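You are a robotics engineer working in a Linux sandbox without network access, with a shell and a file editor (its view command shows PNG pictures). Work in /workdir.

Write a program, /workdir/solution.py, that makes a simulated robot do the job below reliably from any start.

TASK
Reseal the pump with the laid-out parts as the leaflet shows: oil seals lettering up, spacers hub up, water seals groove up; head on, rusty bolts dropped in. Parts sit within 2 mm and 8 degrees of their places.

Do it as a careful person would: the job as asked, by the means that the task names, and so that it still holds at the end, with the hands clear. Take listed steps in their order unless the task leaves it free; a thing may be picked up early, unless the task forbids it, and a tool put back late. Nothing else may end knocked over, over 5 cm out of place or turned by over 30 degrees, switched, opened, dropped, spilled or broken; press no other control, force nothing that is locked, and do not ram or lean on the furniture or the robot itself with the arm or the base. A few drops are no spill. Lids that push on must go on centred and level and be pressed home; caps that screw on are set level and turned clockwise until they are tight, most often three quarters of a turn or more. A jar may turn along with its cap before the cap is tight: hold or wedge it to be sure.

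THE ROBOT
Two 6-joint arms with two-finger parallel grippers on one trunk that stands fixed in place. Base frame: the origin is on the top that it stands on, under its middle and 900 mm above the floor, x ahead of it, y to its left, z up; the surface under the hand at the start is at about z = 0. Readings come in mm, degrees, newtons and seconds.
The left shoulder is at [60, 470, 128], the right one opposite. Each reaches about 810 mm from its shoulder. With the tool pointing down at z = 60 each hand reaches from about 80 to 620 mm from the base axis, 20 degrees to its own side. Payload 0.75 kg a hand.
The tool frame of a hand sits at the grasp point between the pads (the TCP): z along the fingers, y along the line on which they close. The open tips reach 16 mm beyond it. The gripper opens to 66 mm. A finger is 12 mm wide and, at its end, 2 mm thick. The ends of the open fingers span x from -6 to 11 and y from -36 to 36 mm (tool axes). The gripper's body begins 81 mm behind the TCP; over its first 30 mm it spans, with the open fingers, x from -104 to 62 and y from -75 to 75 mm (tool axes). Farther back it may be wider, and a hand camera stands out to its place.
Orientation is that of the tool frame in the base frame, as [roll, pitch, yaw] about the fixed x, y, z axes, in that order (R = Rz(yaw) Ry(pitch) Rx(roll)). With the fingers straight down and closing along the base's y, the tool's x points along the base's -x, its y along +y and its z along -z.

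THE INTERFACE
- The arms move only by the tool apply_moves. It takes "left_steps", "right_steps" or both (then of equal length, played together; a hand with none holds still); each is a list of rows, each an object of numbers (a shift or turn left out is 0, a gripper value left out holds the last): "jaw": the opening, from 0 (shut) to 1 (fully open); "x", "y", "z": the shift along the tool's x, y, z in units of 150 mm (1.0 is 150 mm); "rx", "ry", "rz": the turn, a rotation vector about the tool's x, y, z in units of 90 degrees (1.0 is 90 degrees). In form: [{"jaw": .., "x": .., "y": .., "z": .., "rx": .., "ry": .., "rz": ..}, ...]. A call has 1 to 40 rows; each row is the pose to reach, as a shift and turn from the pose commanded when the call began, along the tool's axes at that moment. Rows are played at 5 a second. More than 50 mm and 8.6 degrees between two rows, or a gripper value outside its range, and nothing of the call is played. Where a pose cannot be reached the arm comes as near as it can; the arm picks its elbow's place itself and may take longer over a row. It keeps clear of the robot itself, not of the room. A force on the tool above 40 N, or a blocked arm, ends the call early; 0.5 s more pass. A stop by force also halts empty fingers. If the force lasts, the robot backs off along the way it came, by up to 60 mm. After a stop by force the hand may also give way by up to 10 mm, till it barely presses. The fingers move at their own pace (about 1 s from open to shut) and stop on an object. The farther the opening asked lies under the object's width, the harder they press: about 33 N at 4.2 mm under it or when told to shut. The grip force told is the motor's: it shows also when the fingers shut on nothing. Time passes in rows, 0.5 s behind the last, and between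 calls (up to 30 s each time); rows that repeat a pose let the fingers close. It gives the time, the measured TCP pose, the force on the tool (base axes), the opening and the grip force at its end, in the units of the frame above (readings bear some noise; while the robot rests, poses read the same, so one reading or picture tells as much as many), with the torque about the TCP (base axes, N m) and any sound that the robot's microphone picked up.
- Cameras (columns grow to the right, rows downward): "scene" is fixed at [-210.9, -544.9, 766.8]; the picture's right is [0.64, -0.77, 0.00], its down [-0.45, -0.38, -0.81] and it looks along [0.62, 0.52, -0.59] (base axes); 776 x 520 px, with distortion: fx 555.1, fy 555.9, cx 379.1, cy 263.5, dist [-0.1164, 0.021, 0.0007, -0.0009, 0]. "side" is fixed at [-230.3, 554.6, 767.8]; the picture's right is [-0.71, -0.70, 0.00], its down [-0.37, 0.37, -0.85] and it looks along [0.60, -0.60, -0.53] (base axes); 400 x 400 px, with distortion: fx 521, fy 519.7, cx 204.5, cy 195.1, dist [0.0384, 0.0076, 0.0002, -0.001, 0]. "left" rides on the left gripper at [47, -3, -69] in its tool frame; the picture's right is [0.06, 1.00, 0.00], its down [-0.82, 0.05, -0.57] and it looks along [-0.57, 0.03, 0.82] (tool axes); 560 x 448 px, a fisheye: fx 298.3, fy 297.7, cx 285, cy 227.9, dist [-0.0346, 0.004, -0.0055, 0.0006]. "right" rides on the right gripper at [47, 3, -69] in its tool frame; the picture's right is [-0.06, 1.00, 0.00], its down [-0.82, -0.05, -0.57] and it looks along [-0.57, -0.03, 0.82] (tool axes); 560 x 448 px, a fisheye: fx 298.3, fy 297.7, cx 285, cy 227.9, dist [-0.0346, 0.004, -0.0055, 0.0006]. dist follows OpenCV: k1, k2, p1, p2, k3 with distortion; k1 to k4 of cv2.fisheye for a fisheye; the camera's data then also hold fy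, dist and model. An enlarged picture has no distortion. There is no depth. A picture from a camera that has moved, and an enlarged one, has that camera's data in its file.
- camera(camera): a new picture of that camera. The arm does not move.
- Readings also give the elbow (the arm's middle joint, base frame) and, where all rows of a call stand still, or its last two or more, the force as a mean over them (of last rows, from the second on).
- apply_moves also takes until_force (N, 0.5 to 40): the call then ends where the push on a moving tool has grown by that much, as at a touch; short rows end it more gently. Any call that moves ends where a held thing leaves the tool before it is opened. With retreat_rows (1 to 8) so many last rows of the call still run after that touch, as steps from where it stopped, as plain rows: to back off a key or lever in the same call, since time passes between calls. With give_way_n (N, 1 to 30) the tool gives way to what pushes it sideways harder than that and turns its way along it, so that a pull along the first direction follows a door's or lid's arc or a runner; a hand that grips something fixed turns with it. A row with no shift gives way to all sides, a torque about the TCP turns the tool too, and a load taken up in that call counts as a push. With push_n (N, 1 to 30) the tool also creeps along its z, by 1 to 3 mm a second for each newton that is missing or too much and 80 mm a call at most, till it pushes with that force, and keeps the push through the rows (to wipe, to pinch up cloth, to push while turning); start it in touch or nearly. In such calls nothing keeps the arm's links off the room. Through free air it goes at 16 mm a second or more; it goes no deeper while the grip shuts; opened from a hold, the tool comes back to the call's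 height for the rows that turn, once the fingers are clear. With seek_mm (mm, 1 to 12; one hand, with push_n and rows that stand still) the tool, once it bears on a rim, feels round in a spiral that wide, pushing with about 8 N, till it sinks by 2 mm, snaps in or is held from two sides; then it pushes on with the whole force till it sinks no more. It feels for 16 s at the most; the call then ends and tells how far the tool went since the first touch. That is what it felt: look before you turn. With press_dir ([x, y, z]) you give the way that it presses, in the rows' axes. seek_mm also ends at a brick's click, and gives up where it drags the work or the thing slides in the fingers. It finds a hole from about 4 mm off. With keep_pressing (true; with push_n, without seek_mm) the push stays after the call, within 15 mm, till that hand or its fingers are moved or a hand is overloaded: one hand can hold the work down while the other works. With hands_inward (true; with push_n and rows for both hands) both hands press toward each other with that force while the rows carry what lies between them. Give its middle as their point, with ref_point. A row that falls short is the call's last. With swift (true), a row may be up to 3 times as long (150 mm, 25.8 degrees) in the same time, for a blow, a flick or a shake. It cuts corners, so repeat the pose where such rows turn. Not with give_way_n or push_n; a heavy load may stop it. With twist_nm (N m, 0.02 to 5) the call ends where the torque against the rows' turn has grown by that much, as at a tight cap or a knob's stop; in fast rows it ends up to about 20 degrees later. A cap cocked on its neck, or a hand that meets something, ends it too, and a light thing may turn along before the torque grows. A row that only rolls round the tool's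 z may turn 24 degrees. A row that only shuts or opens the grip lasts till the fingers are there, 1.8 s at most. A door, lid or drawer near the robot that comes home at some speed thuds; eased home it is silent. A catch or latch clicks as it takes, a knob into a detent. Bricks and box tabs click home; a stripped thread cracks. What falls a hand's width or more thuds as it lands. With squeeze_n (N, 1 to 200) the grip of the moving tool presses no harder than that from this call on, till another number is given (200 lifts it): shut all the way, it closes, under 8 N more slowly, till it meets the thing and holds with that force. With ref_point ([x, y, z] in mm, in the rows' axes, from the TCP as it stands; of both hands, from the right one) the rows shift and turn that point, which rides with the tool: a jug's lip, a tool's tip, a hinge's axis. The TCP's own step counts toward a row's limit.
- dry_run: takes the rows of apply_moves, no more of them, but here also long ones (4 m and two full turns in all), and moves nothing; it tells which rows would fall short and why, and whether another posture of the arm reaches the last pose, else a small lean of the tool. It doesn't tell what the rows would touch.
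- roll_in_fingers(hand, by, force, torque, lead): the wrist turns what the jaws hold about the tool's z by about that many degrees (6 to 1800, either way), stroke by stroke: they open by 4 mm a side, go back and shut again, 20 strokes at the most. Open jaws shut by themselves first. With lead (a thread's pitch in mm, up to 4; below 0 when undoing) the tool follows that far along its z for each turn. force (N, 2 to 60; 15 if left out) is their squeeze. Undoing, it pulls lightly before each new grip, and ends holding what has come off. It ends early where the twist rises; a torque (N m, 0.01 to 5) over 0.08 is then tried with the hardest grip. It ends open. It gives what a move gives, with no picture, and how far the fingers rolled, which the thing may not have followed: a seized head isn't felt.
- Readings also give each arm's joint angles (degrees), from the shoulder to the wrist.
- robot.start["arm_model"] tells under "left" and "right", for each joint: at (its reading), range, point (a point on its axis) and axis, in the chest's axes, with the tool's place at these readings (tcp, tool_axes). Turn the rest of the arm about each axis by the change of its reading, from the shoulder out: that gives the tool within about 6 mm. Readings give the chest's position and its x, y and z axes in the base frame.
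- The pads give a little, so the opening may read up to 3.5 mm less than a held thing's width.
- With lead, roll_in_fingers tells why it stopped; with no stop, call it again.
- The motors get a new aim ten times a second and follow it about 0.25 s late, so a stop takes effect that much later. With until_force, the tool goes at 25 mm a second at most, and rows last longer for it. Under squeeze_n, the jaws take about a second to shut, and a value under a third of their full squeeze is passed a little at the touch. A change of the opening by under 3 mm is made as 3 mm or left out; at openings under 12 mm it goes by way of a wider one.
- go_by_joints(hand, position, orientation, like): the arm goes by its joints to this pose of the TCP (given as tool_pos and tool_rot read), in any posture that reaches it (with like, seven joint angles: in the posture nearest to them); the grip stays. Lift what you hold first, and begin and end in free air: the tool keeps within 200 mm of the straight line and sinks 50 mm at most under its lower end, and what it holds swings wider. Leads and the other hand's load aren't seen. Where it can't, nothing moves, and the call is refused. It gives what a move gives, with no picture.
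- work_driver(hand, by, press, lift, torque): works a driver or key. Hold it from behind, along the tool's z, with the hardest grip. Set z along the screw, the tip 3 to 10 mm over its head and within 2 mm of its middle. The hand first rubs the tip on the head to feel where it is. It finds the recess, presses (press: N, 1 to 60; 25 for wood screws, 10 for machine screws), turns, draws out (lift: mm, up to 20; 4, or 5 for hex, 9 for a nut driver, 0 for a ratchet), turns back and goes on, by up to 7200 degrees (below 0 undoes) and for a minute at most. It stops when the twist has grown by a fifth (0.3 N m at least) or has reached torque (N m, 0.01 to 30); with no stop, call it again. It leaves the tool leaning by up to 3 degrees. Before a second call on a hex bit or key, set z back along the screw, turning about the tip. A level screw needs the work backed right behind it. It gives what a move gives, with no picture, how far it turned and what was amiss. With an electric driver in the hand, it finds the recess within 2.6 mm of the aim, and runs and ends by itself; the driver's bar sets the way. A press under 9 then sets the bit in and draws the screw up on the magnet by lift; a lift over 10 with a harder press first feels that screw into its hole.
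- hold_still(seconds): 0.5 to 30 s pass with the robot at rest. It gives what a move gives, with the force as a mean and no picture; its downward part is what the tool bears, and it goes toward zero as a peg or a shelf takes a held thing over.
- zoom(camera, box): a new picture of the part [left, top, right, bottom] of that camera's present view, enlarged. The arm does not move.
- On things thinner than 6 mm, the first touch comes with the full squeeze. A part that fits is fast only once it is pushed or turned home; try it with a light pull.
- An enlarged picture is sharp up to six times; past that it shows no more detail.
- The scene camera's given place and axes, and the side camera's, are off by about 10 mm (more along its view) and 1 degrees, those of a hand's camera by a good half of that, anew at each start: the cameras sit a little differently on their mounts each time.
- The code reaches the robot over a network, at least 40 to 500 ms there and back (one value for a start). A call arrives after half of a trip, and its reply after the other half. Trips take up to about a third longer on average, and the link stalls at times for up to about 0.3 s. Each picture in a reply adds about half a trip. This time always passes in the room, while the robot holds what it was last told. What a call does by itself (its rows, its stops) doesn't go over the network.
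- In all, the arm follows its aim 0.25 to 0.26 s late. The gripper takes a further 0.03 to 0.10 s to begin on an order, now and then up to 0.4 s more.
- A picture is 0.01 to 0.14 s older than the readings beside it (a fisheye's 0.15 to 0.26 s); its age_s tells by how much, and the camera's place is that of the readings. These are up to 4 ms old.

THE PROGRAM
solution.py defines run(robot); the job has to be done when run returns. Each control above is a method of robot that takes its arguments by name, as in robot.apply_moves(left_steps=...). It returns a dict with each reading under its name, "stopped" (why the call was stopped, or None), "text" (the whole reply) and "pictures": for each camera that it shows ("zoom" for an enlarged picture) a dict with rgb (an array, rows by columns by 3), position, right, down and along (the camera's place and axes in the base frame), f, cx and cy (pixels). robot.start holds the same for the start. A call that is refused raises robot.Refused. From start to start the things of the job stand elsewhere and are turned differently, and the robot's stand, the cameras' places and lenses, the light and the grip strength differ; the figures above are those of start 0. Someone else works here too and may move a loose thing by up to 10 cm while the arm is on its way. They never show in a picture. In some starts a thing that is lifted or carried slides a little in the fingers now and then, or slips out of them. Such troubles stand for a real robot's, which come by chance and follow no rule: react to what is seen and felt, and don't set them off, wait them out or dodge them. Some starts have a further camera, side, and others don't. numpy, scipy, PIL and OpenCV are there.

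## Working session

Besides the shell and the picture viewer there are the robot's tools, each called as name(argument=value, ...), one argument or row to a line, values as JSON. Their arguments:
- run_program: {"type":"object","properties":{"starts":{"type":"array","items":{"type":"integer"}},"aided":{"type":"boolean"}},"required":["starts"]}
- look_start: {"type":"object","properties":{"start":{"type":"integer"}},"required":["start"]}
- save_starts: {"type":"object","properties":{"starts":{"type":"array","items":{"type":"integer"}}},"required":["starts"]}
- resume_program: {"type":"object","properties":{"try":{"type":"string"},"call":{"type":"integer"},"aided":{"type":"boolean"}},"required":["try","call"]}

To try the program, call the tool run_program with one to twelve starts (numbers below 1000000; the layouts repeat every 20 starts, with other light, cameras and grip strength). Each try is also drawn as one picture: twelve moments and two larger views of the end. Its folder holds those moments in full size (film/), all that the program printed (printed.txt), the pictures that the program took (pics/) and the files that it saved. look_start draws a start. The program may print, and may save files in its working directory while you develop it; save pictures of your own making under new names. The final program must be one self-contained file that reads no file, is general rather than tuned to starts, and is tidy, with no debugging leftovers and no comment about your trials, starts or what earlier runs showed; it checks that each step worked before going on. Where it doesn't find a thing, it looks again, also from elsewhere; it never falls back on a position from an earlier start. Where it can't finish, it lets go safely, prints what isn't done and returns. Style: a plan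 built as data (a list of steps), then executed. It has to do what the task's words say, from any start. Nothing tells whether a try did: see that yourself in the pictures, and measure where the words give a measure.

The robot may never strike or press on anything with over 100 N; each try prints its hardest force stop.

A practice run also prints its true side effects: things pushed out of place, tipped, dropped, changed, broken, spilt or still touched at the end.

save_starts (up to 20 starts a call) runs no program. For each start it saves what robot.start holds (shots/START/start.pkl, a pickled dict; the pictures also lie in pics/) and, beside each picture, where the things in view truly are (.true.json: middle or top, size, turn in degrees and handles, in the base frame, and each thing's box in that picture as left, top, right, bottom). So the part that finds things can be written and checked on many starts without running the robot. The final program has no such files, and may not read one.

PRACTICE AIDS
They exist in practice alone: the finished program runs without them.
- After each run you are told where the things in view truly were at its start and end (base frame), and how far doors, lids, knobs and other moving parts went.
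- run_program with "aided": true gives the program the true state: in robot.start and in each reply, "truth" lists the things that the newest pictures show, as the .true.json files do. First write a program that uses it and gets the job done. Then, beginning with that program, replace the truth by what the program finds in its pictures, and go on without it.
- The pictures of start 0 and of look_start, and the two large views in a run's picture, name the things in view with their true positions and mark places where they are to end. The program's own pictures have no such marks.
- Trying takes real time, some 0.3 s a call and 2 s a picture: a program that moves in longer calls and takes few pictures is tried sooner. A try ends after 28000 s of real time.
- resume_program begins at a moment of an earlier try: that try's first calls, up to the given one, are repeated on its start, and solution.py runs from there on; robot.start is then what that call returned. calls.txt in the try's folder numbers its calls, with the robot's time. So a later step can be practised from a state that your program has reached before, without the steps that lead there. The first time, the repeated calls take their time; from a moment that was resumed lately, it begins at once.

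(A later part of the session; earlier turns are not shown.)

```bash
cd /workdir; cat dev/src/z_plan.py; cat dev/exp11.py; cat dev/exp14.py; cat dev/devlib.py; cat dev/sub.py
```

```text
# ---------------------------------------------------------------- the plan

class Mechanic(BoltFitter):
    """Carries out the steps of the plan."""

    def empty_hands(self):
        for part in self.parts:
            if part.hold is not None and part.kind == "head":
                self.set_head_back(part, self.active)
            elif part.hold is not None:
                self.put_down(part, self.active)

    def choose(self, kind):
        parts = [part for part in self.parts if part.kind == kind and not part.fitted]
        if not parts:
            raise Lost("no %s was found" % kind)
        return min(parts, key=lambda part: radial(part.middle - self.left.kin.shoulder))

    def recover(self, trouble):
        """Move the head out of the way, or else look round for what is lost."""
        self.empty_hands()
        if isinstance(trouble, Blocked) and self.count("head", fitted=False):
            self.find_head(self.head)
            self.hop(self.head)
        else:
            self.take_stock()

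    def perform(self, step):
        """Do one step; where something is lost or blocked, see to that and start the step anew."""
        trouble = None
        for _ in range(4):
            try:
                if trouble or self.pump is None:
                    self.recover(trouble)
                if step.kind is None:
                    return step.action(self)
                part = self.choose(step.kind)
                step.action(self, part, step.place)
                part.fitted = True
                return
            except (Lost, Blocked) as new:
                note("LOST", new)
                trouble = new
        raise trouble

    def stand_clear(self):
        self.empty_hands()
        for arm in self.arms:
            park(arm)


Step = namedtuple("Step", "name action kind place", defaults=(None, None))
PLAN = ([Step("oil seal on plunger %d" % (k + 1), Mechanic.thread_ring, "oil seal", k) for k in range(3)]
        + [Step("%s on plunger %d" % (kind, k + 1), Mechanic.thread_ring, kind, k) for k, kind in enumerate(SPACERS)]
        + [Step("water seal on plunger %d" % (k + 1), Mechanic.lay_ring, "water seal", k) for k in range(3)]
        + [Step("head on the pump", Mechanic.fit_head, "head")]
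        + [Step("bolt in boss %d" % (k + 1), Mechanic.drop_bolt, "bolt", k) for k in range(5)]
        + [Step("all bolts down", Mechanic.settle_bolts)])


def run(robot):
    mechanic, steps = Mechanic(robot), list(PLAN)
    try:
        while steps:
            mechanic.perform(steps[0])
            steps.pop(0)
    except Exception as trouble:
        print("Stopped: %s. Not done: %s." % (trouble, ", ".join(step.name for step in steps)))
    try:
        mechanic.stand_clear()
    except (Failed, robot.Refused) as trouble:
        print("The hands could not stand clear: %s." % trouble)
import sys; sys.path.insert(0,'/workdir/dev')
from devlib import *
import resource, traceback
S=load()
from sol import *
note=lambda *a: S.note(*a)
CAP=58*60
RESUME=None
def run(robot):
    t0=time.time(); r=begin(S,robot); done=[]; steps=PLAN; r.deadline=t0+CAP
    if RESUME:
        w=restore(S,r,*RESUME[:2]); steps=PLAN[RESUME[2]:]
        for k in ('spacer_tops','bosses','bolt_views'): w.__dict__.setdefault(k,{})
    else: w=S.Mechanic(r)
    open('src.py','w').write(source())
    try:
        for n,step in enumerate(steps):
            if time.time()-t0>CAP: note('TIME CAP'); break
            note('=== STEP',step.name,'t %.0f real %.0f cpu %.0f'%(w.left.reading['time'],time.time()-t0,time.process_time()))
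            try: w.perform(step); done.append('.')
            except Exception as e:
                note('FAILED',repr(e)); done.append('X')
                if not isinstance(e,S.Failed): note(traceback.format_exc())
                if w.pump is None or step.kind in ('head',None) or done.count('X')>1: break
                w.active.load=0; w.active.grip(40); w.active.rise(25)
                for p in w.parts: p.hold=None
            if n==0: savecal(w.arms,'cal.pkl')
            if PLAN.index(step) in (8,9,14): checkpoint(w,r,{8:'w',9:'h',14:'b'}[PLAN.index(step)])
        w.stand_clear()
    except TimeUp: note('TIME CAP'); done.append('T')
    except Exception: note(traceback.format_exc())
    print(''.join(done),'calls',r.n,'real %.0f cpu %.0f rss %d'%(time.time()-t0,time.process_time(),resource.getrusage(0).ru_maxrss/1024))
import sys; sys.path.insert(0,'/workdir/dev')
from devlib import *
import traceback
S=load()
from sol import *
note=lambda *a: S.note(*a)
VARIANTS=[('l',-42,34,0),('l',35,34,0),('l',-5,43,5),('l',-25,39,5),('l',-42,39,5),('l',0,37.5,5),('l',0,54,5),('r',-10,37.5,5)]
def run(robot):
    t0=time.time(); r=begin(S,robot); r.deadline=t0+17*60; w=S.Mechanic(r); out=[]; f=0
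    try:
        w.take_stock(); part=w.head
        for _ in range(4):
            known=w.find_head(part); g=w.carrying_grasp(part) if known else None
            if g: break
            w.hop(part)
        for hand,lean,level,back in VARIANTS:
            arm=w.left if hand=='l' else w.right
            cl=Clearance(w.bench,42,part); opts=[]
            for side in (-90,90):
                g=pose_at(level*UP,TIP-back*UP,rot_z(side)@attitude(0,lean)); q=arm.joints(part.pose@g)
                if arm.margin(q)>5 and q[ELBOW]>40: opts.append((arm.strain(q)+cl.cost(part.pose@g),g))
            best=cheapest(opts)
            name='%s%g/%g/%g'%(hand,lean,level,back)
            if not best: out.append(name+': -'); continue
            g=best[1]
            S.TOWER_WIDTH=26.0 if level<50 else 22.5
            w.take_head(part,arm,g); t=arm.reading['time']; h0=part.hold.p.copy(); f=arm.reading[arm.hand+'_gripper_force']; j0=arm.jaw
            level0=part.pose.p[2]; height=lambda: (arm.true_pose()@part.hold).p[2]-level0
            arm.move(swung(arm,arm.true_pose(),32,0,0),pace=5,rest=2); res=[]
            for k in range(2):
                if is_empty(arm): res.append('LEFT'); break
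                pic=arm.zoom((arm.true_pose()@part.hold)(HOLES+BOSS_HEIGHT*UP),14); fit=see_held_head(pic,part.hold)
                d=fit.pose.p-(pic.tool@part.hold).p
                res.append('%.1f(%.1f)@%.0f'%(-d[2],fit.share,arm.reading['time']-t)); note('slide',d,fit.share,arm.jaw,height(),arm.reading[arm.hand+'_ft_force'])
                if k==0:
                    here=arm.true_pose()
                    arm.move(*[swung(arm,here,0,0,5*np.sin(a)) for a in np.linspace(0,4*np.pi,31)[1:]],rest=2)
            if not is_empty(arm):
                arm.rise(-height()-5,4,rest=2); res.append('d%.1f'%height())
            pose=part.pose; w.let_go_of_head(part,arm); part.pose=pose
            note('TRIAL',name,f,j0,res); out.append('%s: %s'%(name,' '.join(res)))
            w.find_head(part,[w.left])
    except TimeUp: note('TIME CAP')
    except Exception: note(traceback.format_exc())
    print('grip %.0f'%f,' | '.join(out))
import sys, pickle, time, os, glob, types, builtins, json
import numpy as np
np.set_printoptions(suppress=True,linewidth=200,precision=2)
def source(): return '\n\n'.join(open(f).read().rstrip()+'\n' for f in sorted(glob.glob('/workdir/dev/src/*.py')))
def load():
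    m=types.ModuleType('sol'); src=source(); fn='/tmp/sol_%d.py'%(hash(src)%10**8); open(fn,'w').write(src); exec(compile(src,fn,'exec'),m.__dict__); sys.modules['sol']=m; return m
class TimeUp(BaseException): pass
class Proxy:
    """logs every call to log.pkl (a stream)"""
    def __init__(s,robot):
        s._r=robot; s.start=robot.start; s.Refused=robot.Refused; s._f=open('log.pkl','wb'); s.n=0; s._dump(('start',{},robot.start)); s.out=open('out.txt','w')
    def _dump(s,e):
        import cv2
        n,k,r=e; r=dict(r)
        if r.get('pictures'): r['pictures']={c:dict(p,rgb=cv2.imencode('.png',p['rgb'],[cv2.IMWRITE_PNG_COMPRESSION,1])[1]) for c,p in r['pictures'].items()}
        pickle.dump((n,k,r),s._f); s._f.flush()
    def say(s,*a): builtins.print('[%d]'%s.n,*a,file=s.out,flush=True)
    def __getattr__(s,name):
        def f(**k):
            if time.time()>s.__dict__.get('deadline',1e99): raise TimeUp()
            t=time.time(); r=getattr(s._r,name)(**k); s.n+=1; s._dump((name,k,dict(r,real=time.time()-t)))
            if r.get('stopped'): s.say('STOPPED',r['stopped'])
            return r
        return f
def readlog(run):
    import cv2
    f=open(f'/workdir/runs/{run}/log.pkl','rb'); L=[]
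    while True:
        try: L.append(pickle.load(f))
        except Exception: break
    return L
def dec(r):
    import cv2
    r=dict(r)
    if r.get('pictures'): r['pictures']={c:dict(p,rgb=cv2.imdecode(p['rgb'],1)) for c,p in r['pictures'].items()}
    return r
class Fake:
    def __init__(s,L): s.start=dec(L[0][2]); s.Refused=Exception
def rebuild(S,run,upto=None):
    """arms and pictures of a logged run (pictures carry .n, the call number)"""
    L=readlog(run); rb=Fake(L); arms={h:S.Arm(rb,h) for h in S.HANDS}; P=[]
    for n,(name,k,r) in enumerate(L[:upto]):
        if n==0: continue
        if 'left_tool_pos' in r:
            for a in arms.values(): a.note(r)
        if name in('camera','zoom') and k['camera'] in arms:
            p=S.Picture(list(dec(r)['pictures'].values())[0],arms[k['camera']]); p.n=n; P.append(p)
    return L,arms,P
def truth(i):
    T={}
    for c in ['scene','left','right','side']:
        for th in json.load(open(f'/workdir/shots/{i%20}/pics/000_{c}.true.json'))['things']: T[(th['name'],tuple(th['centre']))]=th
    return list(T.values())
def calibrated(S,run,upto=None):
    """rebuild + calibration from the first 20 survey pictures, cached"""
    L,arms,P=rebuild(S,run,upto); f=f'/workdir/runs/{run}/cal.pkl'
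    if not os.path.exists(f):
        sv=[]
        for h in S.HANDS: sv+=[p for p in P if p.arm is arms[h] and p.dist is not None][:len(S.SURVEY)]
        X=S.calibrate(list(arms.values()),sv); savecal(arms.values(),f,X)
    loadcal(S,arms.values(),f)
    for p in P: p.locate()
    for a in arms.values():
        own=[p for p in P if p.arm is a and p.dist is not None][:len(S.SURVEY)]
        if len(own)==len(S.SURVEY): a.open_view=S.open_view(own)
    return L,arms,P
def savecal(arms,f,X=None):
    pickle.dump(dict({a.hand:(a.offset,a.mount.p,a.mount.rot,a.given_mount.p,a.given_mount.rot,a.given_bias) for a in arms},X=X),open(f,'wb'))
def loadcal(S,arms,f):
    C=pickle.load(open(f,'rb'))
    for a in arms:
        c=C[a.hand]; a.offset=c[0]; a.mount=S.Pose(c[1],c[2]); a.given_mount=S.Pose(c[3],c[4]); a.given_bias=c[5]
    return C.get('X')
def show(ims,out='/tmp/m.png',cols=2,scale=1.0):
    sys.path.insert(0,'/workdir'); from mont import mont
    mont([np.ascontiguousarray(np.clip(i[...,::-1] if i.ndim==3 else i,0,255).astype(np.uint8)) for i in ims],out,cols,scale)
def gam(im,g=0.55): return (255*(np.clip(im,0,255)/255.)**g).astype(np.uint8)
def draw(p,outs,g=0.55,im=None,col=(0,255,0),sc=1):
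    import cv2
    if im is None:
        im=gam(p.rgb,g).copy()
        if sc!=1: im=cv2.resize(im,None,fx=sc,fy=sc,interpolation=cv2.INTER_CUBIC)
    for o in (outs if isinstance(outs,list) else [outs]):
        for u,v in zip(p.project(o.points),o.visible):
            if v and np.abs(u).max()<3000: cv2.circle(im,tuple(np.int32(((u+0.5)*sc-0.5)*8).tolist()),8,col,-1,cv2.LINE_AA,3)
    return im
def commands(S,L,hand):
    """commanded pose after each call, None where unknown"""
    from scipy.spatial.transform import Rotation
    out=[]; c=None
    for name,k,r in L:
        if name=='go_by_joints' and k['hand']==hand: c=S.Pose(k['position'],Rotation.from_euler('xyz',k['orientation'],degrees=True).as_matrix())
        if name=='apply_moves' and hand+'_steps' in k and c is not None:
            w=k[hand+'_steps'][-1]; c=c@S.Pose(150*np.array([w[a] for a in 'xyz']),S.turn(90*np.array([w['r'+a] for a in 'xyz'])))
            if r['stopped'] or 'out of reach' in r['text']: c=None
        out.append(c)
    return out
def fmt(a):
    if isinstance(a,(float,np.floating)): return '%.2f'%a
    if isinstance(a,(list,tuple)): return '['+' '.join(map(fmt,a))+']'
    return str(a)
def begin(S,robot):
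    r=Proxy(robot); S.note=lambda *a: r.say(*map(fmt,a)); return r
def checkpoint(w,r,tag):
    for a in w.arms: a.robot=None
    pickle.dump(w,open('ck_%s.pkl'%tag,'wb'))
    for a in w.arms: a.robot=r
    r.say('CHECKPOINT',tag)
def restore(S,r,run,tag):
    w=pickle.load(open(f'/workdir/runs/{run}/ck_{tag}.pkl','rb'))
    for a in w.arms: a.robot=r
    savecal(w.arms,'cal.pkl')
    return w
def which():
    import re
    return int(re.search(r'start(\d+)',os.getcwd())[1])
def sub(f,a,b):
    f='/workdir/dev/src/'+f.replace('.py','')+'.py'; s=open(f).read(); assert s.count(a)==1,(s.count(a),a); open(f,'w').write(s.replace(a,b))
def redef(f,name,text):
    """replace a def (function or method) by new text"""
    import re
    f='/workdir/dev/src/'+f.replace('.py','')+'.py'; L=open(f).read().split('\n')
    i=[k for k,l in enumerate(L) if re.match(r'\s*def %s\('%name,l)]; assert len(i)==1,(name,i); i=i[0]
    ind=len(L[i])-len(L[i].lstrip()); j=i+1
    while j<len(L) and (not L[j].strip() or len(L[j])-len(L[j].lstrip())>ind): j+=1
    while not L[j-1].strip(): j-=1
    open(f,'w').write('\n'.join(L[:i]+(text.strip('\n').split('\n') if text.strip() else [])+L[j+(not text.strip()):]))
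```

```bash
cd /workdir; cat dev/src/a_core.py
```

```text
import math
from collections import namedtuple
from functools import partial
from itertools import product

import cv2
import numpy as np
from scipy import ndimage
from scipy.spatial.transform import Rotation

UP = np.array([0.0, 0.0, 1.0])
EX, EY = np.eye(3)[:2]
HANDS = ("left", "right")


class Failed(Exception):
    """A step could not be done."""


class Lost(Failed):
    """A thing is not where it was thought to be; a new look round may help."""


class Blocked(Failed):
    """Something stands in the way of both hands."""


# ---------------------------------------------------------------- geometry

def vec(*values):
    return np.array(values, float)


def norm(v):
    return float(np.linalg.norm(v))


def unit(v):
    v = np.asarray(v, float)
    return v / (np.linalg.norm(v, axis=-1, keepdims=True) + 1e-12)


def turn(rotvec):
    """Rotation matrix of a rotation vector in degrees."""
    return cv2.Rodrigues(np.radians(np.asarray(rotvec, float)))[0]


def turn_of(rot):
    return np.degrees(Rotation.from_matrix(rot).as_rotvec())


def rot_y(deg):
    c, s = math.cos(math.radians(deg)), math.sin(math.radians(deg))
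    return np.array([[c, 0, s], [0, 1, 0], [-s, 0, c]])


def rot_z(deg):
    c, s = math.cos(math.radians(deg)), math.sin(math.radians(deg))
    return np.array([[c, -s, 0], [s, c, 0], [0, 0, 1]])


def swing(a, b):
    """The least rotation that takes direction a to direction b."""
    axis = np.cross(unit(a), unit(b))
    return turn(unit(axis) * math.degrees(math.atan2(norm(axis), unit(a) @ unit(b))))


def angle_between(a, b):
    return math.degrees(math.acos(np.clip(unit(a) @ unit(b), -1, 1)))


def heading(v):
    return math.degrees(math.atan2(v[1], v[0]))


def wrap(deg):
    return (deg + 180) % 360 - 180


def nearest_rotation(m):
    u, _, vt = np.linalg.svd(m)
    return u @ vt


def attitude(yaw, lean=0.0):
    """Fingers down, the camera looking toward yaw; a positive lean raises the camera."""
    return rot_z(yaw) @ rot_y(180 + lean)


class Pose:
    """A rigid transform."""

    def __init__(self, p, rot):
        self.p, self.rot = np.asarray(p, float), np.asarray(rot, float)

    def __matmul__(self, other):
        return Pose(self.p + self.rot @ other.p, self.rot @ other.rot)

    def __call__(self, points):
        return np.asarray(points, float) @ self.rot.T + self.p

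    def inv(self):
        return Pose(-self.rot.T @ self.p, self.rot.T)

    def shifted(self, d):
        return Pose(self.p + d, self.rot)

    def toward(self, other, part):
        w = turn_of(self.rot.T @ other.rot)
        return Pose(self.p + part * (other.p - self.p), self.rot @ turn(part * w))


def pose_at(point, in_tool, rot):
    """The tool pose of this rotation that brings a point of the tool to a place."""
    return Pose(point - rot @ in_tool, rot)


class Kinematics:
    """An arm with a spherical wrist, its lengths taken from the robot's arm model."""

    JOINTS = [0, 1, 3, 4, 5, 6]

    def __init__(self, model, chest):
        axes = unit(np.array(model["axis"])[self.JOINTS])
        points = np.array(model["point"])[self.JOINTS] + chest
        link = Pose(np.zeros(3), np.eye(3))
        zero_axes, zero_points = [], []
        for axis, point, at in zip(axes, points, np.array(model["at"])[self.JOINTS]):
            zero_axes.append(link.rot @ axis)
            zero_points.append(link(point))
            back = turn(-at * axis)
            link = link @ Pose(point - back @ point, back)
        self.sign = np.round(np.sum(zero_axes, axis=1))
        self.range = np.array(model["range"])[self.JOINTS]
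        self.shoulder = zero_points[1]
        upper = zero_points[2] - self.shoulder
        self.upper = norm(upper)
        self.crank = math.degrees(math.atan2(upper[0], upper[2]))
        self.fore = norm(zero_points[4] - zero_points[2])
        self.hand = norm(link(np.array(model["tcp"]) + chest) - zero_points[4])

    def frames(self, q):
        """The elbow, the wrist and the tool's pose."""
        t = q * self.sign
        base = rot_z(t[0])
        elbow = self.shoulder + self.upper * (base @ rot_y(t[1] + self.crank))[:, 2]
        fore = base @ rot_y(t[1] + t[2])
        wrist = elbow + self.fore * fore[:, 2]
        rot = fore @ rot_z(t[3]) @ rot_y(t[4]) @ rot_z(t[5])
        return elbow, wrist, Pose(wrist + self.hand * rot[:, 2], rot)

    def forward(self, q):
        return self.frames(q)[2]

    def inverse(self, pose, near=None):
        """Joint angles with the wrist bent down (or nearest to `near`); None out of reach."""
        w = pose.p - self.hand * pose.rot[:, 2] - self.shoulder
        bend = (w @ w - self.upper ** 2 - self.fore ** 2) / (2 * self.upper * self.fore)
        if abs(bend) > 1:
            if near is None:
                return None
            bend = np.sign(bend)
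        bend = math.acos(bend)
        rise = math.atan2(math.hypot(w[0], w[1]), w[2]) - math.atan2(
            self.fore * math.sin(bend), self.upper + self.fore * math.cos(bend))
        t = [heading(w), math.degrees(rise) - self.crank, math.degrees(bend) + self.crank]
        m = (rot_z(t[0]) @ rot_y(t[1] + t[2])).T @ pose.rot
        t += [heading(m[:, 2]), math.degrees(math.acos(np.clip(m[2, 2], -1, 1))),
              heading((-m[2, 0], m[2, 1]))]
        q = np.array(t) * self.sign
        if near is None:
            return q
        other = q * [1, 1, 1, 1, -1, 1] + [0, 0, 0, 180, 0, 180]
        options = [near + wrap(o - near) for o in (q, other)]
        return min(options, key=lambda o: np.abs(o - near).sum())

    def jacobian(self, q, in_tool):
        """Shift of a point of the tool (mm) and the tool's turn, per degree of each joint."""
        here = self.forward(q)
        columns = []
        for d in np.eye(6) * 0.01:
            there = self.forward(q + d)
            spin = there.rot @ here.rot.T
            columns.append(np.r_[there(in_tool) - here(in_tool),
                                 np.degrees([spin[2, 1], spin[0, 2], spin[1, 0]])] * 100)
        return np.array(columns).T


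# ---------------------------------------------------------------- pictures

class Picture:
    """A hand camera's picture; its pose follows the arm's present calibration."""

    def __init__(self, data, arm):
        self.rgb = np.ascontiguousarray(data["rgb"])
        self.height, self.width = self.rgb.shape[:2]
        self.focal = vec(data["f"], data.get("fy", data["f"]))
        self.centre = vec(data["cx"], data["cy"])
        self.dist = np.array(data["dist"], float) if data.get("model") == "fisheye" else None
        axes = np.array([data["right"], data["down"], data["along"]], float).T
        self.given = Pose(data["position"], nearest_rotation(axes))
        self.arm, self.jaw, self.tool_read = arm, arm.jaw, arm.read_pose()
        self.locate()

    def locate(self):
        self.q = self.arm.joints_of_camera(self.given, self.tool_read)
        self.tool = self.arm.true_pose(self.q)
        self.camera = self.tool @ self.arm.mount

    def stretch(self, angle):
        k, a = self.dist, angle * angle
        return 1 + a * (k[0] + a * (k[1] + a * (k[2] + a * k[3])))

    def pixels(self, local):
        """Pixels of points given in the camera's frame."""
        if self.dist is None:
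            return self.centre + self.focal * local[..., :2] / np.maximum(local[..., 2:], 1e-6)
        r = np.hypot(local[..., 0], local[..., 1]) + 1e-12
        angle = np.minimum(np.arctan2(r, local[..., 2]), 1.25)
        return self.centre + self.focal * local[..., :2] * (angle * self.stretch(angle) / r)[..., None]

    def project(self, points):
        return self.pixels((np.asarray(points, float) - self.camera.p) @ self.camera.rot)

    def rays(self, uv):
        """Directions of pixels in the camera's frame."""
        xy = (np.asarray(uv, float) - self.centre) / self.focal
        if self.dist is None:
            return unit(np.concatenate([xy, np.ones_like(xy[..., :1])], -1))
        r = np.linalg.norm(xy, axis=-1, keepdims=True) + 1e-12
        angle = r
        for _ in range(8):
            angle = r / self.stretch(np.minimum(angle, 1.25))
        return np.concatenate([xy / r * np.sin(angle), np.cos(angle)], -1)

    def on_level(self, uv, z):
        d = self.rays(uv) @ self.camera.rot.T
        return self.camera.p + d * ((z - self.camera.p[2]) / d[..., 2])[..., None]

    def shows(self, uv, margin=0):
        inside = ((uv[..., 0] >= margin) & (uv[..., 0] <= self.width - 1 - margin)
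                  & (uv[..., 1] >= margin) & (uv[..., 1] <= self.height - 1 - margin))
        if self.dist is None:
            return inside
        return inside & (np.linalg.norm((uv - self.centre) / self.focal, axis=-1) < 0.93)

    def sample(self, image, uv):
        """Values of an image of this picture's size at a 2-D array of pixels."""
        uv = uv.astype(np.float32)
        return cv2.remap(image, uv[..., 0], uv[..., 1], cv2.INTER_LINEAR,
                         borderMode=cv2.BORDER_REPLICATE)

    def gray(self):
        return cv2.cvtColor(self.rgb.astype(np.float32), cv2.COLOR_RGB2GRAY)


# ---------------------------------------------------------------- the arm

OPEN, FULL_SQUEEZE = 66.0, 200
OUT_OF_REACH = "out of reach"
TIP = vec(2.8, 0.5, 16)  # the middle of the fingers' ends, in the tool's frame
WAIST, SHOULDER, ELBOW, FOREARM, WRIST, ROLL = range(6)
STIFFNESS = vec(0.75, 3.6, 3.8, 1.0, 1.5, 0.5)  # N m a degree


class Arm:
    """One arm: its calibration, its commanded pose and its moves, all in true coordinates."""

    def __init__(self, robot, hand):
        start = robot.start
        self.robot, self.hand, self.side = robot, hand, 1 if hand == "left" else -1
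        self.kin = Kinematics(start["arm_model"][hand], np.array(start["chest position"]))
        self.reading = start
        self.q = np.array(start[hand + "_joint angles"])[Kinematics.JOINTS]
        self.note(start)
        self.command, self.load, self.other = self.read_pose(), 0.0, None
        self.offset = np.zeros(6)
        camera = start["pictures"][hand]
        axes = nearest_rotation(np.array([camera["right"], camera["down"], camera["along"]]).T)
        self.given_mount = self.read_pose().inv() @ Pose(camera["position"], axes)
        self.given_bias = np.zeros(3)
        self.mount = self.given_mount
        self.lens = Picture(camera, self)

    def read_pose(self):
        rot = Rotation.from_euler("xyz", self.reading[self.hand + "_tool_rot"], degrees=True)
        return Pose(self.reading[self.hand + "_tool_pos"], rot.as_matrix())

    def note(self, reading):
        self.reading = reading
        self.jaw = reading[self.hand + "_gripper_width"]
        near = np.array(reading[self.hand + "_joint angles"])[Kinematics.JOINTS]
        self.q = self.kin.inverse(self.read_pose(), near)

    def joints_of_camera(self, given, tool_read):
        pose = given.shifted(-self.given_bias) @ self.given_mount.inv()
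        return self.kin.inverse(pose, self.kin.inverse(tool_read, self.q))

    def true_pose(self, q=None):
        return self.kin.forward((self.q if q is None else q) + self.offset)

    def joints(self, pose, near=None):
        """Joint readings at which the tool truly has this pose."""
        q = self.kin.inverse(pose, None if near is None else near + self.offset)
        return None if q is None else q - self.offset

    def margin(self, q):
        """Degrees that this posture keeps from the joints' limits and from singular postures."""
        if q is None:
            return -99.0
        limits = min((q - self.kin.range[:, 0]).min(), (self.kin.range[:, 1] - q).min())
        return min(limits, q[2] - self.kin.crank - 10, abs(q[4]) - 12)

    def strain(self, q):
        """How ill a posture suits fine work; infinite if it cannot be taken."""
        if self.margin(q) < 3 or q[ELBOW] < 42:
            return math.inf
        return (max(0, 62 - q[ELBOW]) + 0.4 * max(0, abs(q[FOREARM]) - 55) + max(0, 30 - q[WRIST])
                + 0.1 * max(0, abs(q[ROLL]) - 90) + 0.3 * max(0, q[WRIST] - 110))

    def look(self):
        data = self.robot.camera(camera=self.hand)["pictures"][self.hand]
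        return self.seen(data)

    def zoom(self, points, margin=0.0):
        """An enlarged picture round these points."""
        points = np.atleast_2d(points)
        camera = self.true_pose() @ self.mount
        uv = self.lens.pixels(camera.inv()(points))
        pad = margin * self.lens.focal[0] / norm(points.mean(0) - camera.p)
        half = min(max((uv.max(0) - uv.min(0)).max() / 2 + pad, 42), 200)
        size = vec(self.lens.width, self.lens.height)
        middle = np.clip((uv.max(0) + uv.min(0)) / 2, half, size - half)
        box = [int(round(v)) for v in np.r_[middle - half, middle + half]]
        return self.seen(self.robot.zoom(camera=self.hand, box=box)["pictures"]["zoom"])

    def seen(self, data):
        picture = Picture(data, self)
        self.q = picture.q
        return picture

    def play(self, poses, jaws, **options):
        """Send commanded poses as rows, in as few calls as the limits allow; gives why it stopped."""
        queue, last = [], self.command
        for pose, jaw in zip(poses, jaws):
            count = math.ceil(max(norm(pose.p - last.p) / 48, norm(turn_of(last.rot.T @ pose.rot)) / 8, 1))
            queue += [(last.toward(pose, (k + 1) / count), jaw) for k in range(count)]
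            last = pose
        stopped = None
        while queue and not stopped:
            rows = []
            for pose, jaw in queue[:40]:
                step = self.command.inv() @ pose
                spin = turn_of(step.rot)
                if norm(spin) > 150:
                    break
                row = dict(zip(("x", "y", "z", "rx", "ry", "rz"),
                               map(float, np.r_[step.p / 150, spin / 90])))
                if jaw is not None:
                    row["jaw"] = float(np.clip(jaw / OPEN, 0, 1))
                rows.append(row)
            self.note(self.robot.apply_moves(**{self.hand + "_steps": rows}, **options))
            self.command, queue = queue[len(rows) - 1][0], queue[len(rows):]
            stopped = self.reading["stopped"] or (OUT_OF_REACH in self.reading["text"] and OUT_OF_REACH)
        if self.reading["stopped"]:  # a stop changes the commands of both arms
            self.other.take_command()
        if stopped:
            self.take_command()
        return stopped

    def droop(self, q):
        """How far each joint hangs behind its command by gravity, and trails it by friction."""
        elbow, wrist, tool = self.kin.frames(q)
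        t = q * self.kin.sign
        fore = rot_z(t[0]) @ rot_y(t[1] + t[2])
        out = (elbow - self.kin.shoulder) @ rot_z(t[0])[:, 0] / self.kin.upper
        lever = np.cross(UP, tool.rot[:, 2])
        roll, pitch = lever @ fore[:, 2], lever @ (fore @ rot_z(t[3]))[:, 1]
        sag = vec(0, -0.56 - 0.84 * out, -0.48, 0.37 * roll, -0.18 * pitch, 0)
        friction = vec(0.14, 0.5 + 0.48 * abs(out), 0.38, 0.13, 0.16, 0.1)
< truncated lines 381-387 >
...mmanded pose is known."""
        pose = self.kin.forward(self.q + self.droop(self.q)[0])
        angles = Rotation.from_matrix(pose.rot).as_euler("xyz", degrees=True)
        try:
            self.note(self.robot.go_by_joints(hand=self.hand, position=pose.p.tolist(), orientation=angles.tolist(),
                                              like=self.reading[self.hand + "_joint angles"]))
        except self.robot.Refused:
            pose = self.read_pose()
        self.command = pose

    def steps(self, start, goal, pace, straight):
        """Joint angles from start to goal, along a line in space or in the joints."""
        a, b = self.kin.forward(start), self.kin.forward(goal)
        count = max(1, math.ceil(norm(b.p - a.p) / pace))
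        while True:
            path = [start]
            for k in range(1, count + 1):
                q = start + (goal - start) * k / count
                path.append(self.kin.inverse(a.toward(b, k / count), q) if straight else q)
            poses = [self.kin.forward(q) for q in path]
            most = max(max(norm(v.p - u.p) / pace, norm(turn_of(u.rot.T @ v.rot)) / 5)
                       for u, v in zip(poses, poses[1:]))
            if most <= 1.001:
                return path[1:]
            count = math.ceil(count * most)

    def follow(self, legs, jaw=None, rest=1, **options):
        """Go through legs of (joint angles, mm a row, straight).

        A joint that moves is led by its friction; one that stands keeps its command.
        """
        path, commands = [self.q], []
        for goal, pace, straight in legs:
            path += self.steps(path[-1], goal, pace, straight)
        sag, friction = self.droop(self.q)
        lead = np.clip(self.kin.inverse(self.command, self.q) - self.q - sag, -friction - 0.3, friction + 0.3)
        for before, q in zip(path, path[1:]):
            sag, friction = self.droop(q)
            moving = np.clip((q - before) / 0.04, -1, 1)
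            lead = friction * moving + (1 - np.abs(moving)) * lead
            commands.append(self.kin.forward(q + sag + lead))
        commands += commands[-1:] * rest
        return self.play(commands, [jaw] * len(commands), **options)

    def move(self, *poses, pace=25.0, **options):
        """Go in straight lines through true poses."""
        legs, q = [], self.q
        for pose in poses:
            q = self.joints(pose, q)
            legs.append((q, pace, True))
        return self.follow(legs, **options)

    def climb(self, pose, height, near=None):
        """Postures that bring the fingertips from a pose to a height: straight up, and on by the shoulder if need be."""
        wanted = rise = max(0.0, height - pose(TIP)[2])
        while rise > 5 and self.margin(self.joints(pose.shifted(rise * UP))) < 0:
            rise -= 5
        q = self.joints(pose.shifted(rise * UP), near)
        return [q] if rise == wanted else [q, self.raised(q, wanted - rise)]

    def route(self, goal, height, pace=35.0):
        """Legs that rise, swing over at this height of the fingertips, and come down to a true pose."""
        up, down = self.climb(self.true_pose(), height, self.q), self.climb(goal, height)[::-1]
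        legs = [(self.joints(self.true_pose().shifted(8 * UP), self.q), 4, True)] if self.load else []
        legs += [(up[0], pace, True)] + [(q, pace, False) for q in up[1:] + down]
        return legs + [(self.joints(goal), pace * 0.6, True)]

    def travel(self, goal, height, **options):
        return self.follow(self.route(goal, height), **options)

    def grip(self, width, squeeze=FULL_SQUEEZE):
        self.play([self.command] * 2, [width] * 2, squeeze_n=squeeze)

    def relax(self):
        """Stay in place, and press on nothing."""
        self.play([self.kin.forward(self.q + self.droop(self.q)[0])] * 2, [None] * 2)

    def lacking(self, point, target):
        """Turns of shoulder, forearm and wrist that bring a point of the tool to a target, and their mm."""
        joints, turns = [SHOULDER, FOREARM, WRIST], np.zeros(6)
        slopes = self.kin.jacobian(self.q + self.offset, point)[:3]
        for _ in range(2):
            turns[joints] += np.linalg.solve(slopes[:, joints], target - self.true_pose(self.q + turns)(point))
        return turns, turns * np.linalg.norm(slopes, axis=0), slopes

    def raised(self, q, height):
        return q + np.eye(6)[SHOULDER] * height / self.kin.jacobian(q, TIP)[2, SHOULDER]

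    def above(self, pose, height):
        """Joint angles from which the shoulder alone lowers the tool by this height to a pose."""
        return self.raised(self.joints(pose, self.q), height)

    def align(self, point, target, within, tries=6):
        """Aim the wrist so that the shoulder alone will lower a point of the tool onto a target.

        The joints stick and slip, so each try backs off by a degree and lands anew.
        """
        extra = np.zeros(6)
        for _ in range(tries):
            turns, miss, slopes = self.lacking(point, target)
            if math.hypot(miss[FOREARM], miss[WRIST]) < within:
                break
            wanted = np.isin(np.arange(6), (FOREARM, WRIST)) & (np.abs(miss) > 0.6 * within)
            goal = self.q + wanted * turns
            back = wanted * np.where(slopes[2] > -0.3, 0.8, -0.8)
            self.follow([(goal + back, 25, False), (goal + wanted * extra, 2, False)])
            extra = np.clip(extra + 0.6 * wanted * (goal - self.q), -0.5, 0.5)

    def lower(self, point, z, pace=3.0, urges=0, **options):
        """Bring a point of the tool to a level by the shoulder alone, urging it on where it stays higher."""
        def shoulder_turn():
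            miss = z - self.true_pose()(point)[2]
            return np.eye(6)[SHOULDER] * miss / self.kin.jacobian(self.q, point)[2, SHOULDER]

        self.follow([(self.q + shoulder_turn(), pace, False)], **options)
        for _ in range(urges):
            if self.true_pose()(point)[2] > z + 0.6:
                aim = self.kin.forward(self.kin.inverse(self.command, self.q) + 0.8 * shoulder_turn())
                self.play([aim] * 2, [None] * 2)

    def drag(self, point, target, pace=1.5):
        """Draw a point of the tool to a target by shoulder and wrist alone, which keeps it bearing down."""
        return self.follow([(self.q + self.lacking(point, target)[0], pace, False)], rest=2)

    def rub(self, point, target, spin, reach):
        """Bear down and rock the wrist to and fro: only while a load slides can the soft waist bring it to a target."""
        joints, turns = [SHOULDER, FOREARM, WRIST, ROLL], np.zeros(6)
        slopes = self.kin.jacobian(self.q + self.offset, point)[[0, 1, 2, 5]]
        turns[joints] = np.linalg.solve(slopes[:, joints], np.r_[target - self.true_pose()(point), spin])
        stroke = np.eye(6)[WRIST] * reach / radial(slopes[:, WRIST])
        self.follow([(self.q + turns + way * stroke, 1.5, False) for way in (-1, 1, -1, 1, 0)], rest=2)

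    def rise(self, height, pace=8.0, **options):
        return self.move(self.true_pose().shifted(height * UP), pace=pace, **options)


# ---------------------------------------------------------------- self-calibration

def skew(v):
    return np.cross(np.eye(3), v[..., None, :])


def find_features(picture):
    gray = (255 * (picture.gray() / 255) ** 0.6).astype(np.uint8)
    gray = cv2.resize(gray, None, fx=2, fy=2, interpolation=cv2.INTER_CUBIC)
    sift = cv2.SIFT_create(nfeatures=1500, contrastThreshold=0.012)
    keys, codes = sift.detectAndCompute(gray, cv2.resize(picture.arm.open_view, None, fx=2, fy=2))
    uv = (np.array([k.pt for k in keys]) + 0.25) / 2 - 0.5
    return picture.rays(uv), np.sqrt(codes / codes.sum(1, keepdims=True))


def feature_tracks(pictures):
    """Lists of (picture index, ray) that show one and the same spot of the room."""
    features = [find_features(p) for p in pictures]
    parent = {}

    def root(key):
        while parent.setdefault(key, key) != key:
            key = parent[key]
        return key

    for i, (rays_i, codes_i) in enumerate(features):
        for j, (rays_j, codes_j) in enumerate(features[:i]):
            likeness = codes_i @ codes_j.T
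            best = likeness.argmax(1)
            top = np.sqrt(np.maximum(1 - np.partition(likeness, -2, axis=1)[:, -2:], 0))
            a = np.flatnonzero(top[:, 1] < 0.78 * top[:, 0])
            b = best[a]
            one, two = pictures[i].camera, pictures[j].camera
            plane = unit(np.cross(two.p - one.p, rays_i[a] @ one.rot.T))
            fits = np.abs(np.sum(plane * (rays_j[b] @ two.rot.T), 1)) < 0.22
            a, b = a[fits], b[fits]
            if len(a) < 14:
                continue
            _, inlier = cv2.findEssentialMat(
                rays_i[a, :2] / rays_i[a, 2:], rays_j[b, :2] / rays_j[b, 2:], np.eye(3),
                cv2.RANSAC, 0.999, 0.003)
            if inlier is not None and inlier.sum() >= 14:
                for k in np.flatnonzero(inlier):
                    parent[root((i, a[k]))] = root((j, b[k]))
    groups = {}
    for key in list(parent):
        groups.setdefault(root(key), []).append(key)
    return [[(i, features[i][0][k]) for i, k in group] for group in groups.values()
            if len(group) >= 3 and len({i for i, _ in group}) == len(group)]


def crossing(origins, directions):
    """The point nearest to some rays, and how well they fix it."""
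    across = np.eye(3) - directions[:, :, None] * directions[:, None, :]
    total = across.sum(0) + 1e-9 * np.eye(3)
    return np.linalg.solve(total, np.einsum("nij,nj->i", across, origins)), np.linalg.eigvalsh(total)[0]


def open_view(pictures):
    """The part of a hand camera's pictures that its own dark fingers leave free."""
    bright = np.percentile([p.gray() for p in pictures], 85, axis=0)
    return cv2.erode(np.uint8(bright > 0.4 * np.percentile(bright, 80)), np.ones((11, 11)))


def fit_given_mount(arm, pictures):
    """How the camera's given place relates to the tool's reading."""
    rots = [p.tool_read.rot.T @ p.given.rot for p in pictures]
    rows = [np.c_[p.tool_read.rot, np.eye(3)] for p in pictures] + [0.2 * np.eye(6)[3:]]
    gaps = [p.given.p - p.tool_read.p for p in pictures] + [np.zeros(3)]
    x = np.linalg.lstsq(np.vstack(rows), np.concatenate(gaps), rcond=None)[0]
    arm.given_mount, arm.given_bias = Pose(x[:3], nearest_rotation(np.mean(rots, 0))), x[3:]
    arm.mount = arm.given_mount


def calibrate(arms, pictures):
    """Bundle adjustment of the joints' zero errors and the cameras' mounts; gives the spots."""
    for arm in arms:
        own = [p for p in pictures if p.arm is arm]
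        arm.open_view, arm.offset = open_view(own), np.zeros(6)
        fit_given_mount(arm, own)
    for picture in pictures:
        picture.locate()
    tracks, spots = [], []
    for track in feature_tracks(pictures):
        spot, strength = crossing(np.array([pictures[i].camera.p for i, _ in track]),
                                  np.array([pictures[i].camera.rot @ ray for i, ray in track]))
        if strength > 0.02:
            tracks.append(track)
            spots.append(spot)
    if len(tracks) < 60:
        raise Lost("too few features to calibrate the hand cameras")
    spots = np.array(spots)
    view = np.array([i for track in tracks for i, _ in track])
    spot = np.array([k for k, track in enumerate(tracks) for _ in track])
    ray = np.array([r for track in tracks for _, r in track])
    spread = np.r_[np.tile([2, 2, 2, 6, 2, 2, 6, 6, 8, 0.5, 0.5, 0.5], len(arms)),
                   np.tile([0.2, 0.2, 0.2, 0.03, 0.03, 0.03], len(pictures))]
    x = np.zeros(len(spread))
    first = 12 * len(arms)
    for scale in (30, 20, 10, 10, 5, 5, 3, 2, 1.5, 1, 1, 0.7, 0.7, 0.5, 0.5, 0.5, 0.5, 0.5):
        places, rots = [], []
        slopes = np.zeros((len(pictures), 6, len(x)))
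        for i, picture in enumerate(pictures):
            k, arm, own = 12 * arms.index(picture.arm), picture.arm, slice(first + 6 * i, first + 6 * i + 6)
            places.append(picture.camera.p + x[own][:3])
            rots.append(turn(x[own][3:]) @ picture.camera.rot)
            slopes[i, :, k:k + 6] = arm.kin.jacobian(picture.q + arm.offset, arm.mount.p)
            slopes[i, :3, k + 6:k + 9] = slopes[i, 3:, k + 9:k + 12] = picture.tool.rot
            slopes[i, :, own] = np.eye(6)
        to_spot = spots[spot] - np.array(places)[view]
        d, seen = unit(to_spot), np.einsum("nij,nj->ni", np.array(rots)[view], ray)
        error = 300 * (d - seen)
        miss = np.linalg.norm(error, axis=1)
        weight = 3 / np.sqrt(1 + (miss / scale) ** 2)[:, None, None]
        by_spot = (300 * weight * (np.eye(3) - d[:, :, None] * d[:, None, :])
                   / np.linalg.norm(to_spot, axis=1)[:, None, None])
        by_x = np.concatenate([-by_spot, np.radians(300) * weight * skew(seen)], 2) @ slopes[view]
        error = error[:, :, None] * weight
        own = np.tile(1e-5 * np.eye(3), (len(spots), 1, 1))
        mixed, pull = np.zeros((len(spots), 3, len(x))), np.zeros((len(spots), 3, 1))
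        for total, term in ((own, by_spot), (mixed, by_x), (pull, error)):
            np.add.at(total, spot, by_spot.transpose(0, 2, 1) @ term)
        inverse = np.linalg.inv(own)
        flat, shared = by_x.reshape(-1, len(x)), mixed.reshape(-1, len(x))
        step = np.linalg.solve(
            flat.T @ flat - shared.T @ (inverse @ mixed).reshape(-1, len(x)) + np.diag(spread ** -2),
            shared.T @ (inverse @ pull).ravel() - flat.T @ error.ravel() - x / spread ** 2)
        spots -= (inverse @ (pull + mixed @ step[:, None]))[:, :, 0]
        x += step
        for k, arm in enumerate(arms):
            part = x[12 * k:12 * k + 12]
            arm.offset = part[:6].copy()
            arm.mount = Pose(arm.given_mount.p + part[6:9], turn(part[9:]) @ arm.given_mount.rot)
        for picture in pictures:
            picture.locate()
    if np.median(miss) > 0.8:
        raise Lost("the hand cameras' pictures do not agree")
    good = np.bincount(spot, miss > 1, len(spots)) == 0
    return spots[good]


SURVEY = [  # x, y toward the hand's own side, z, yaw toward that side, lean, sideways lean
    (390, 240, 210, 0, 25, 0),
    (330, 130, 130, 50, 0, 0),
    (260, 120, 200, 20, 20, -15),
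    (260, 20, 160, -60, 5, 0),
    (370, 60, 150, -110, -5, -10),
    (420, 20, 140, -45, -15, 0),
    (490, 120, 150, -20, -5, -10),
    (470, 200, 200, -80, 10, -15),
    (400, 200, 240, -130, 15, 10),
    (400, 160, 260, -30, -5, 20),
]


def survey_poses(arm, round_number):
    dx, dy, dz, dyaw = ((0, 0, 0, 0), (-30, 40, 10, 15), (-15, 70, 25, -20))[round_number % 3]
    for x, y, z, yaw, lean, sideways in SURVEY:
        yield Pose((x + dx, arm.side * (y + dy), z + dz),
                   attitude(arm.side * (yaw + dyaw), lean) @ turn((arm.side * sideways, 0, 0)))


def park(arm):
    arm.travel(Pose((270, arm.side * 420, 240), attitude(-arm.side * 15)), 200)
```

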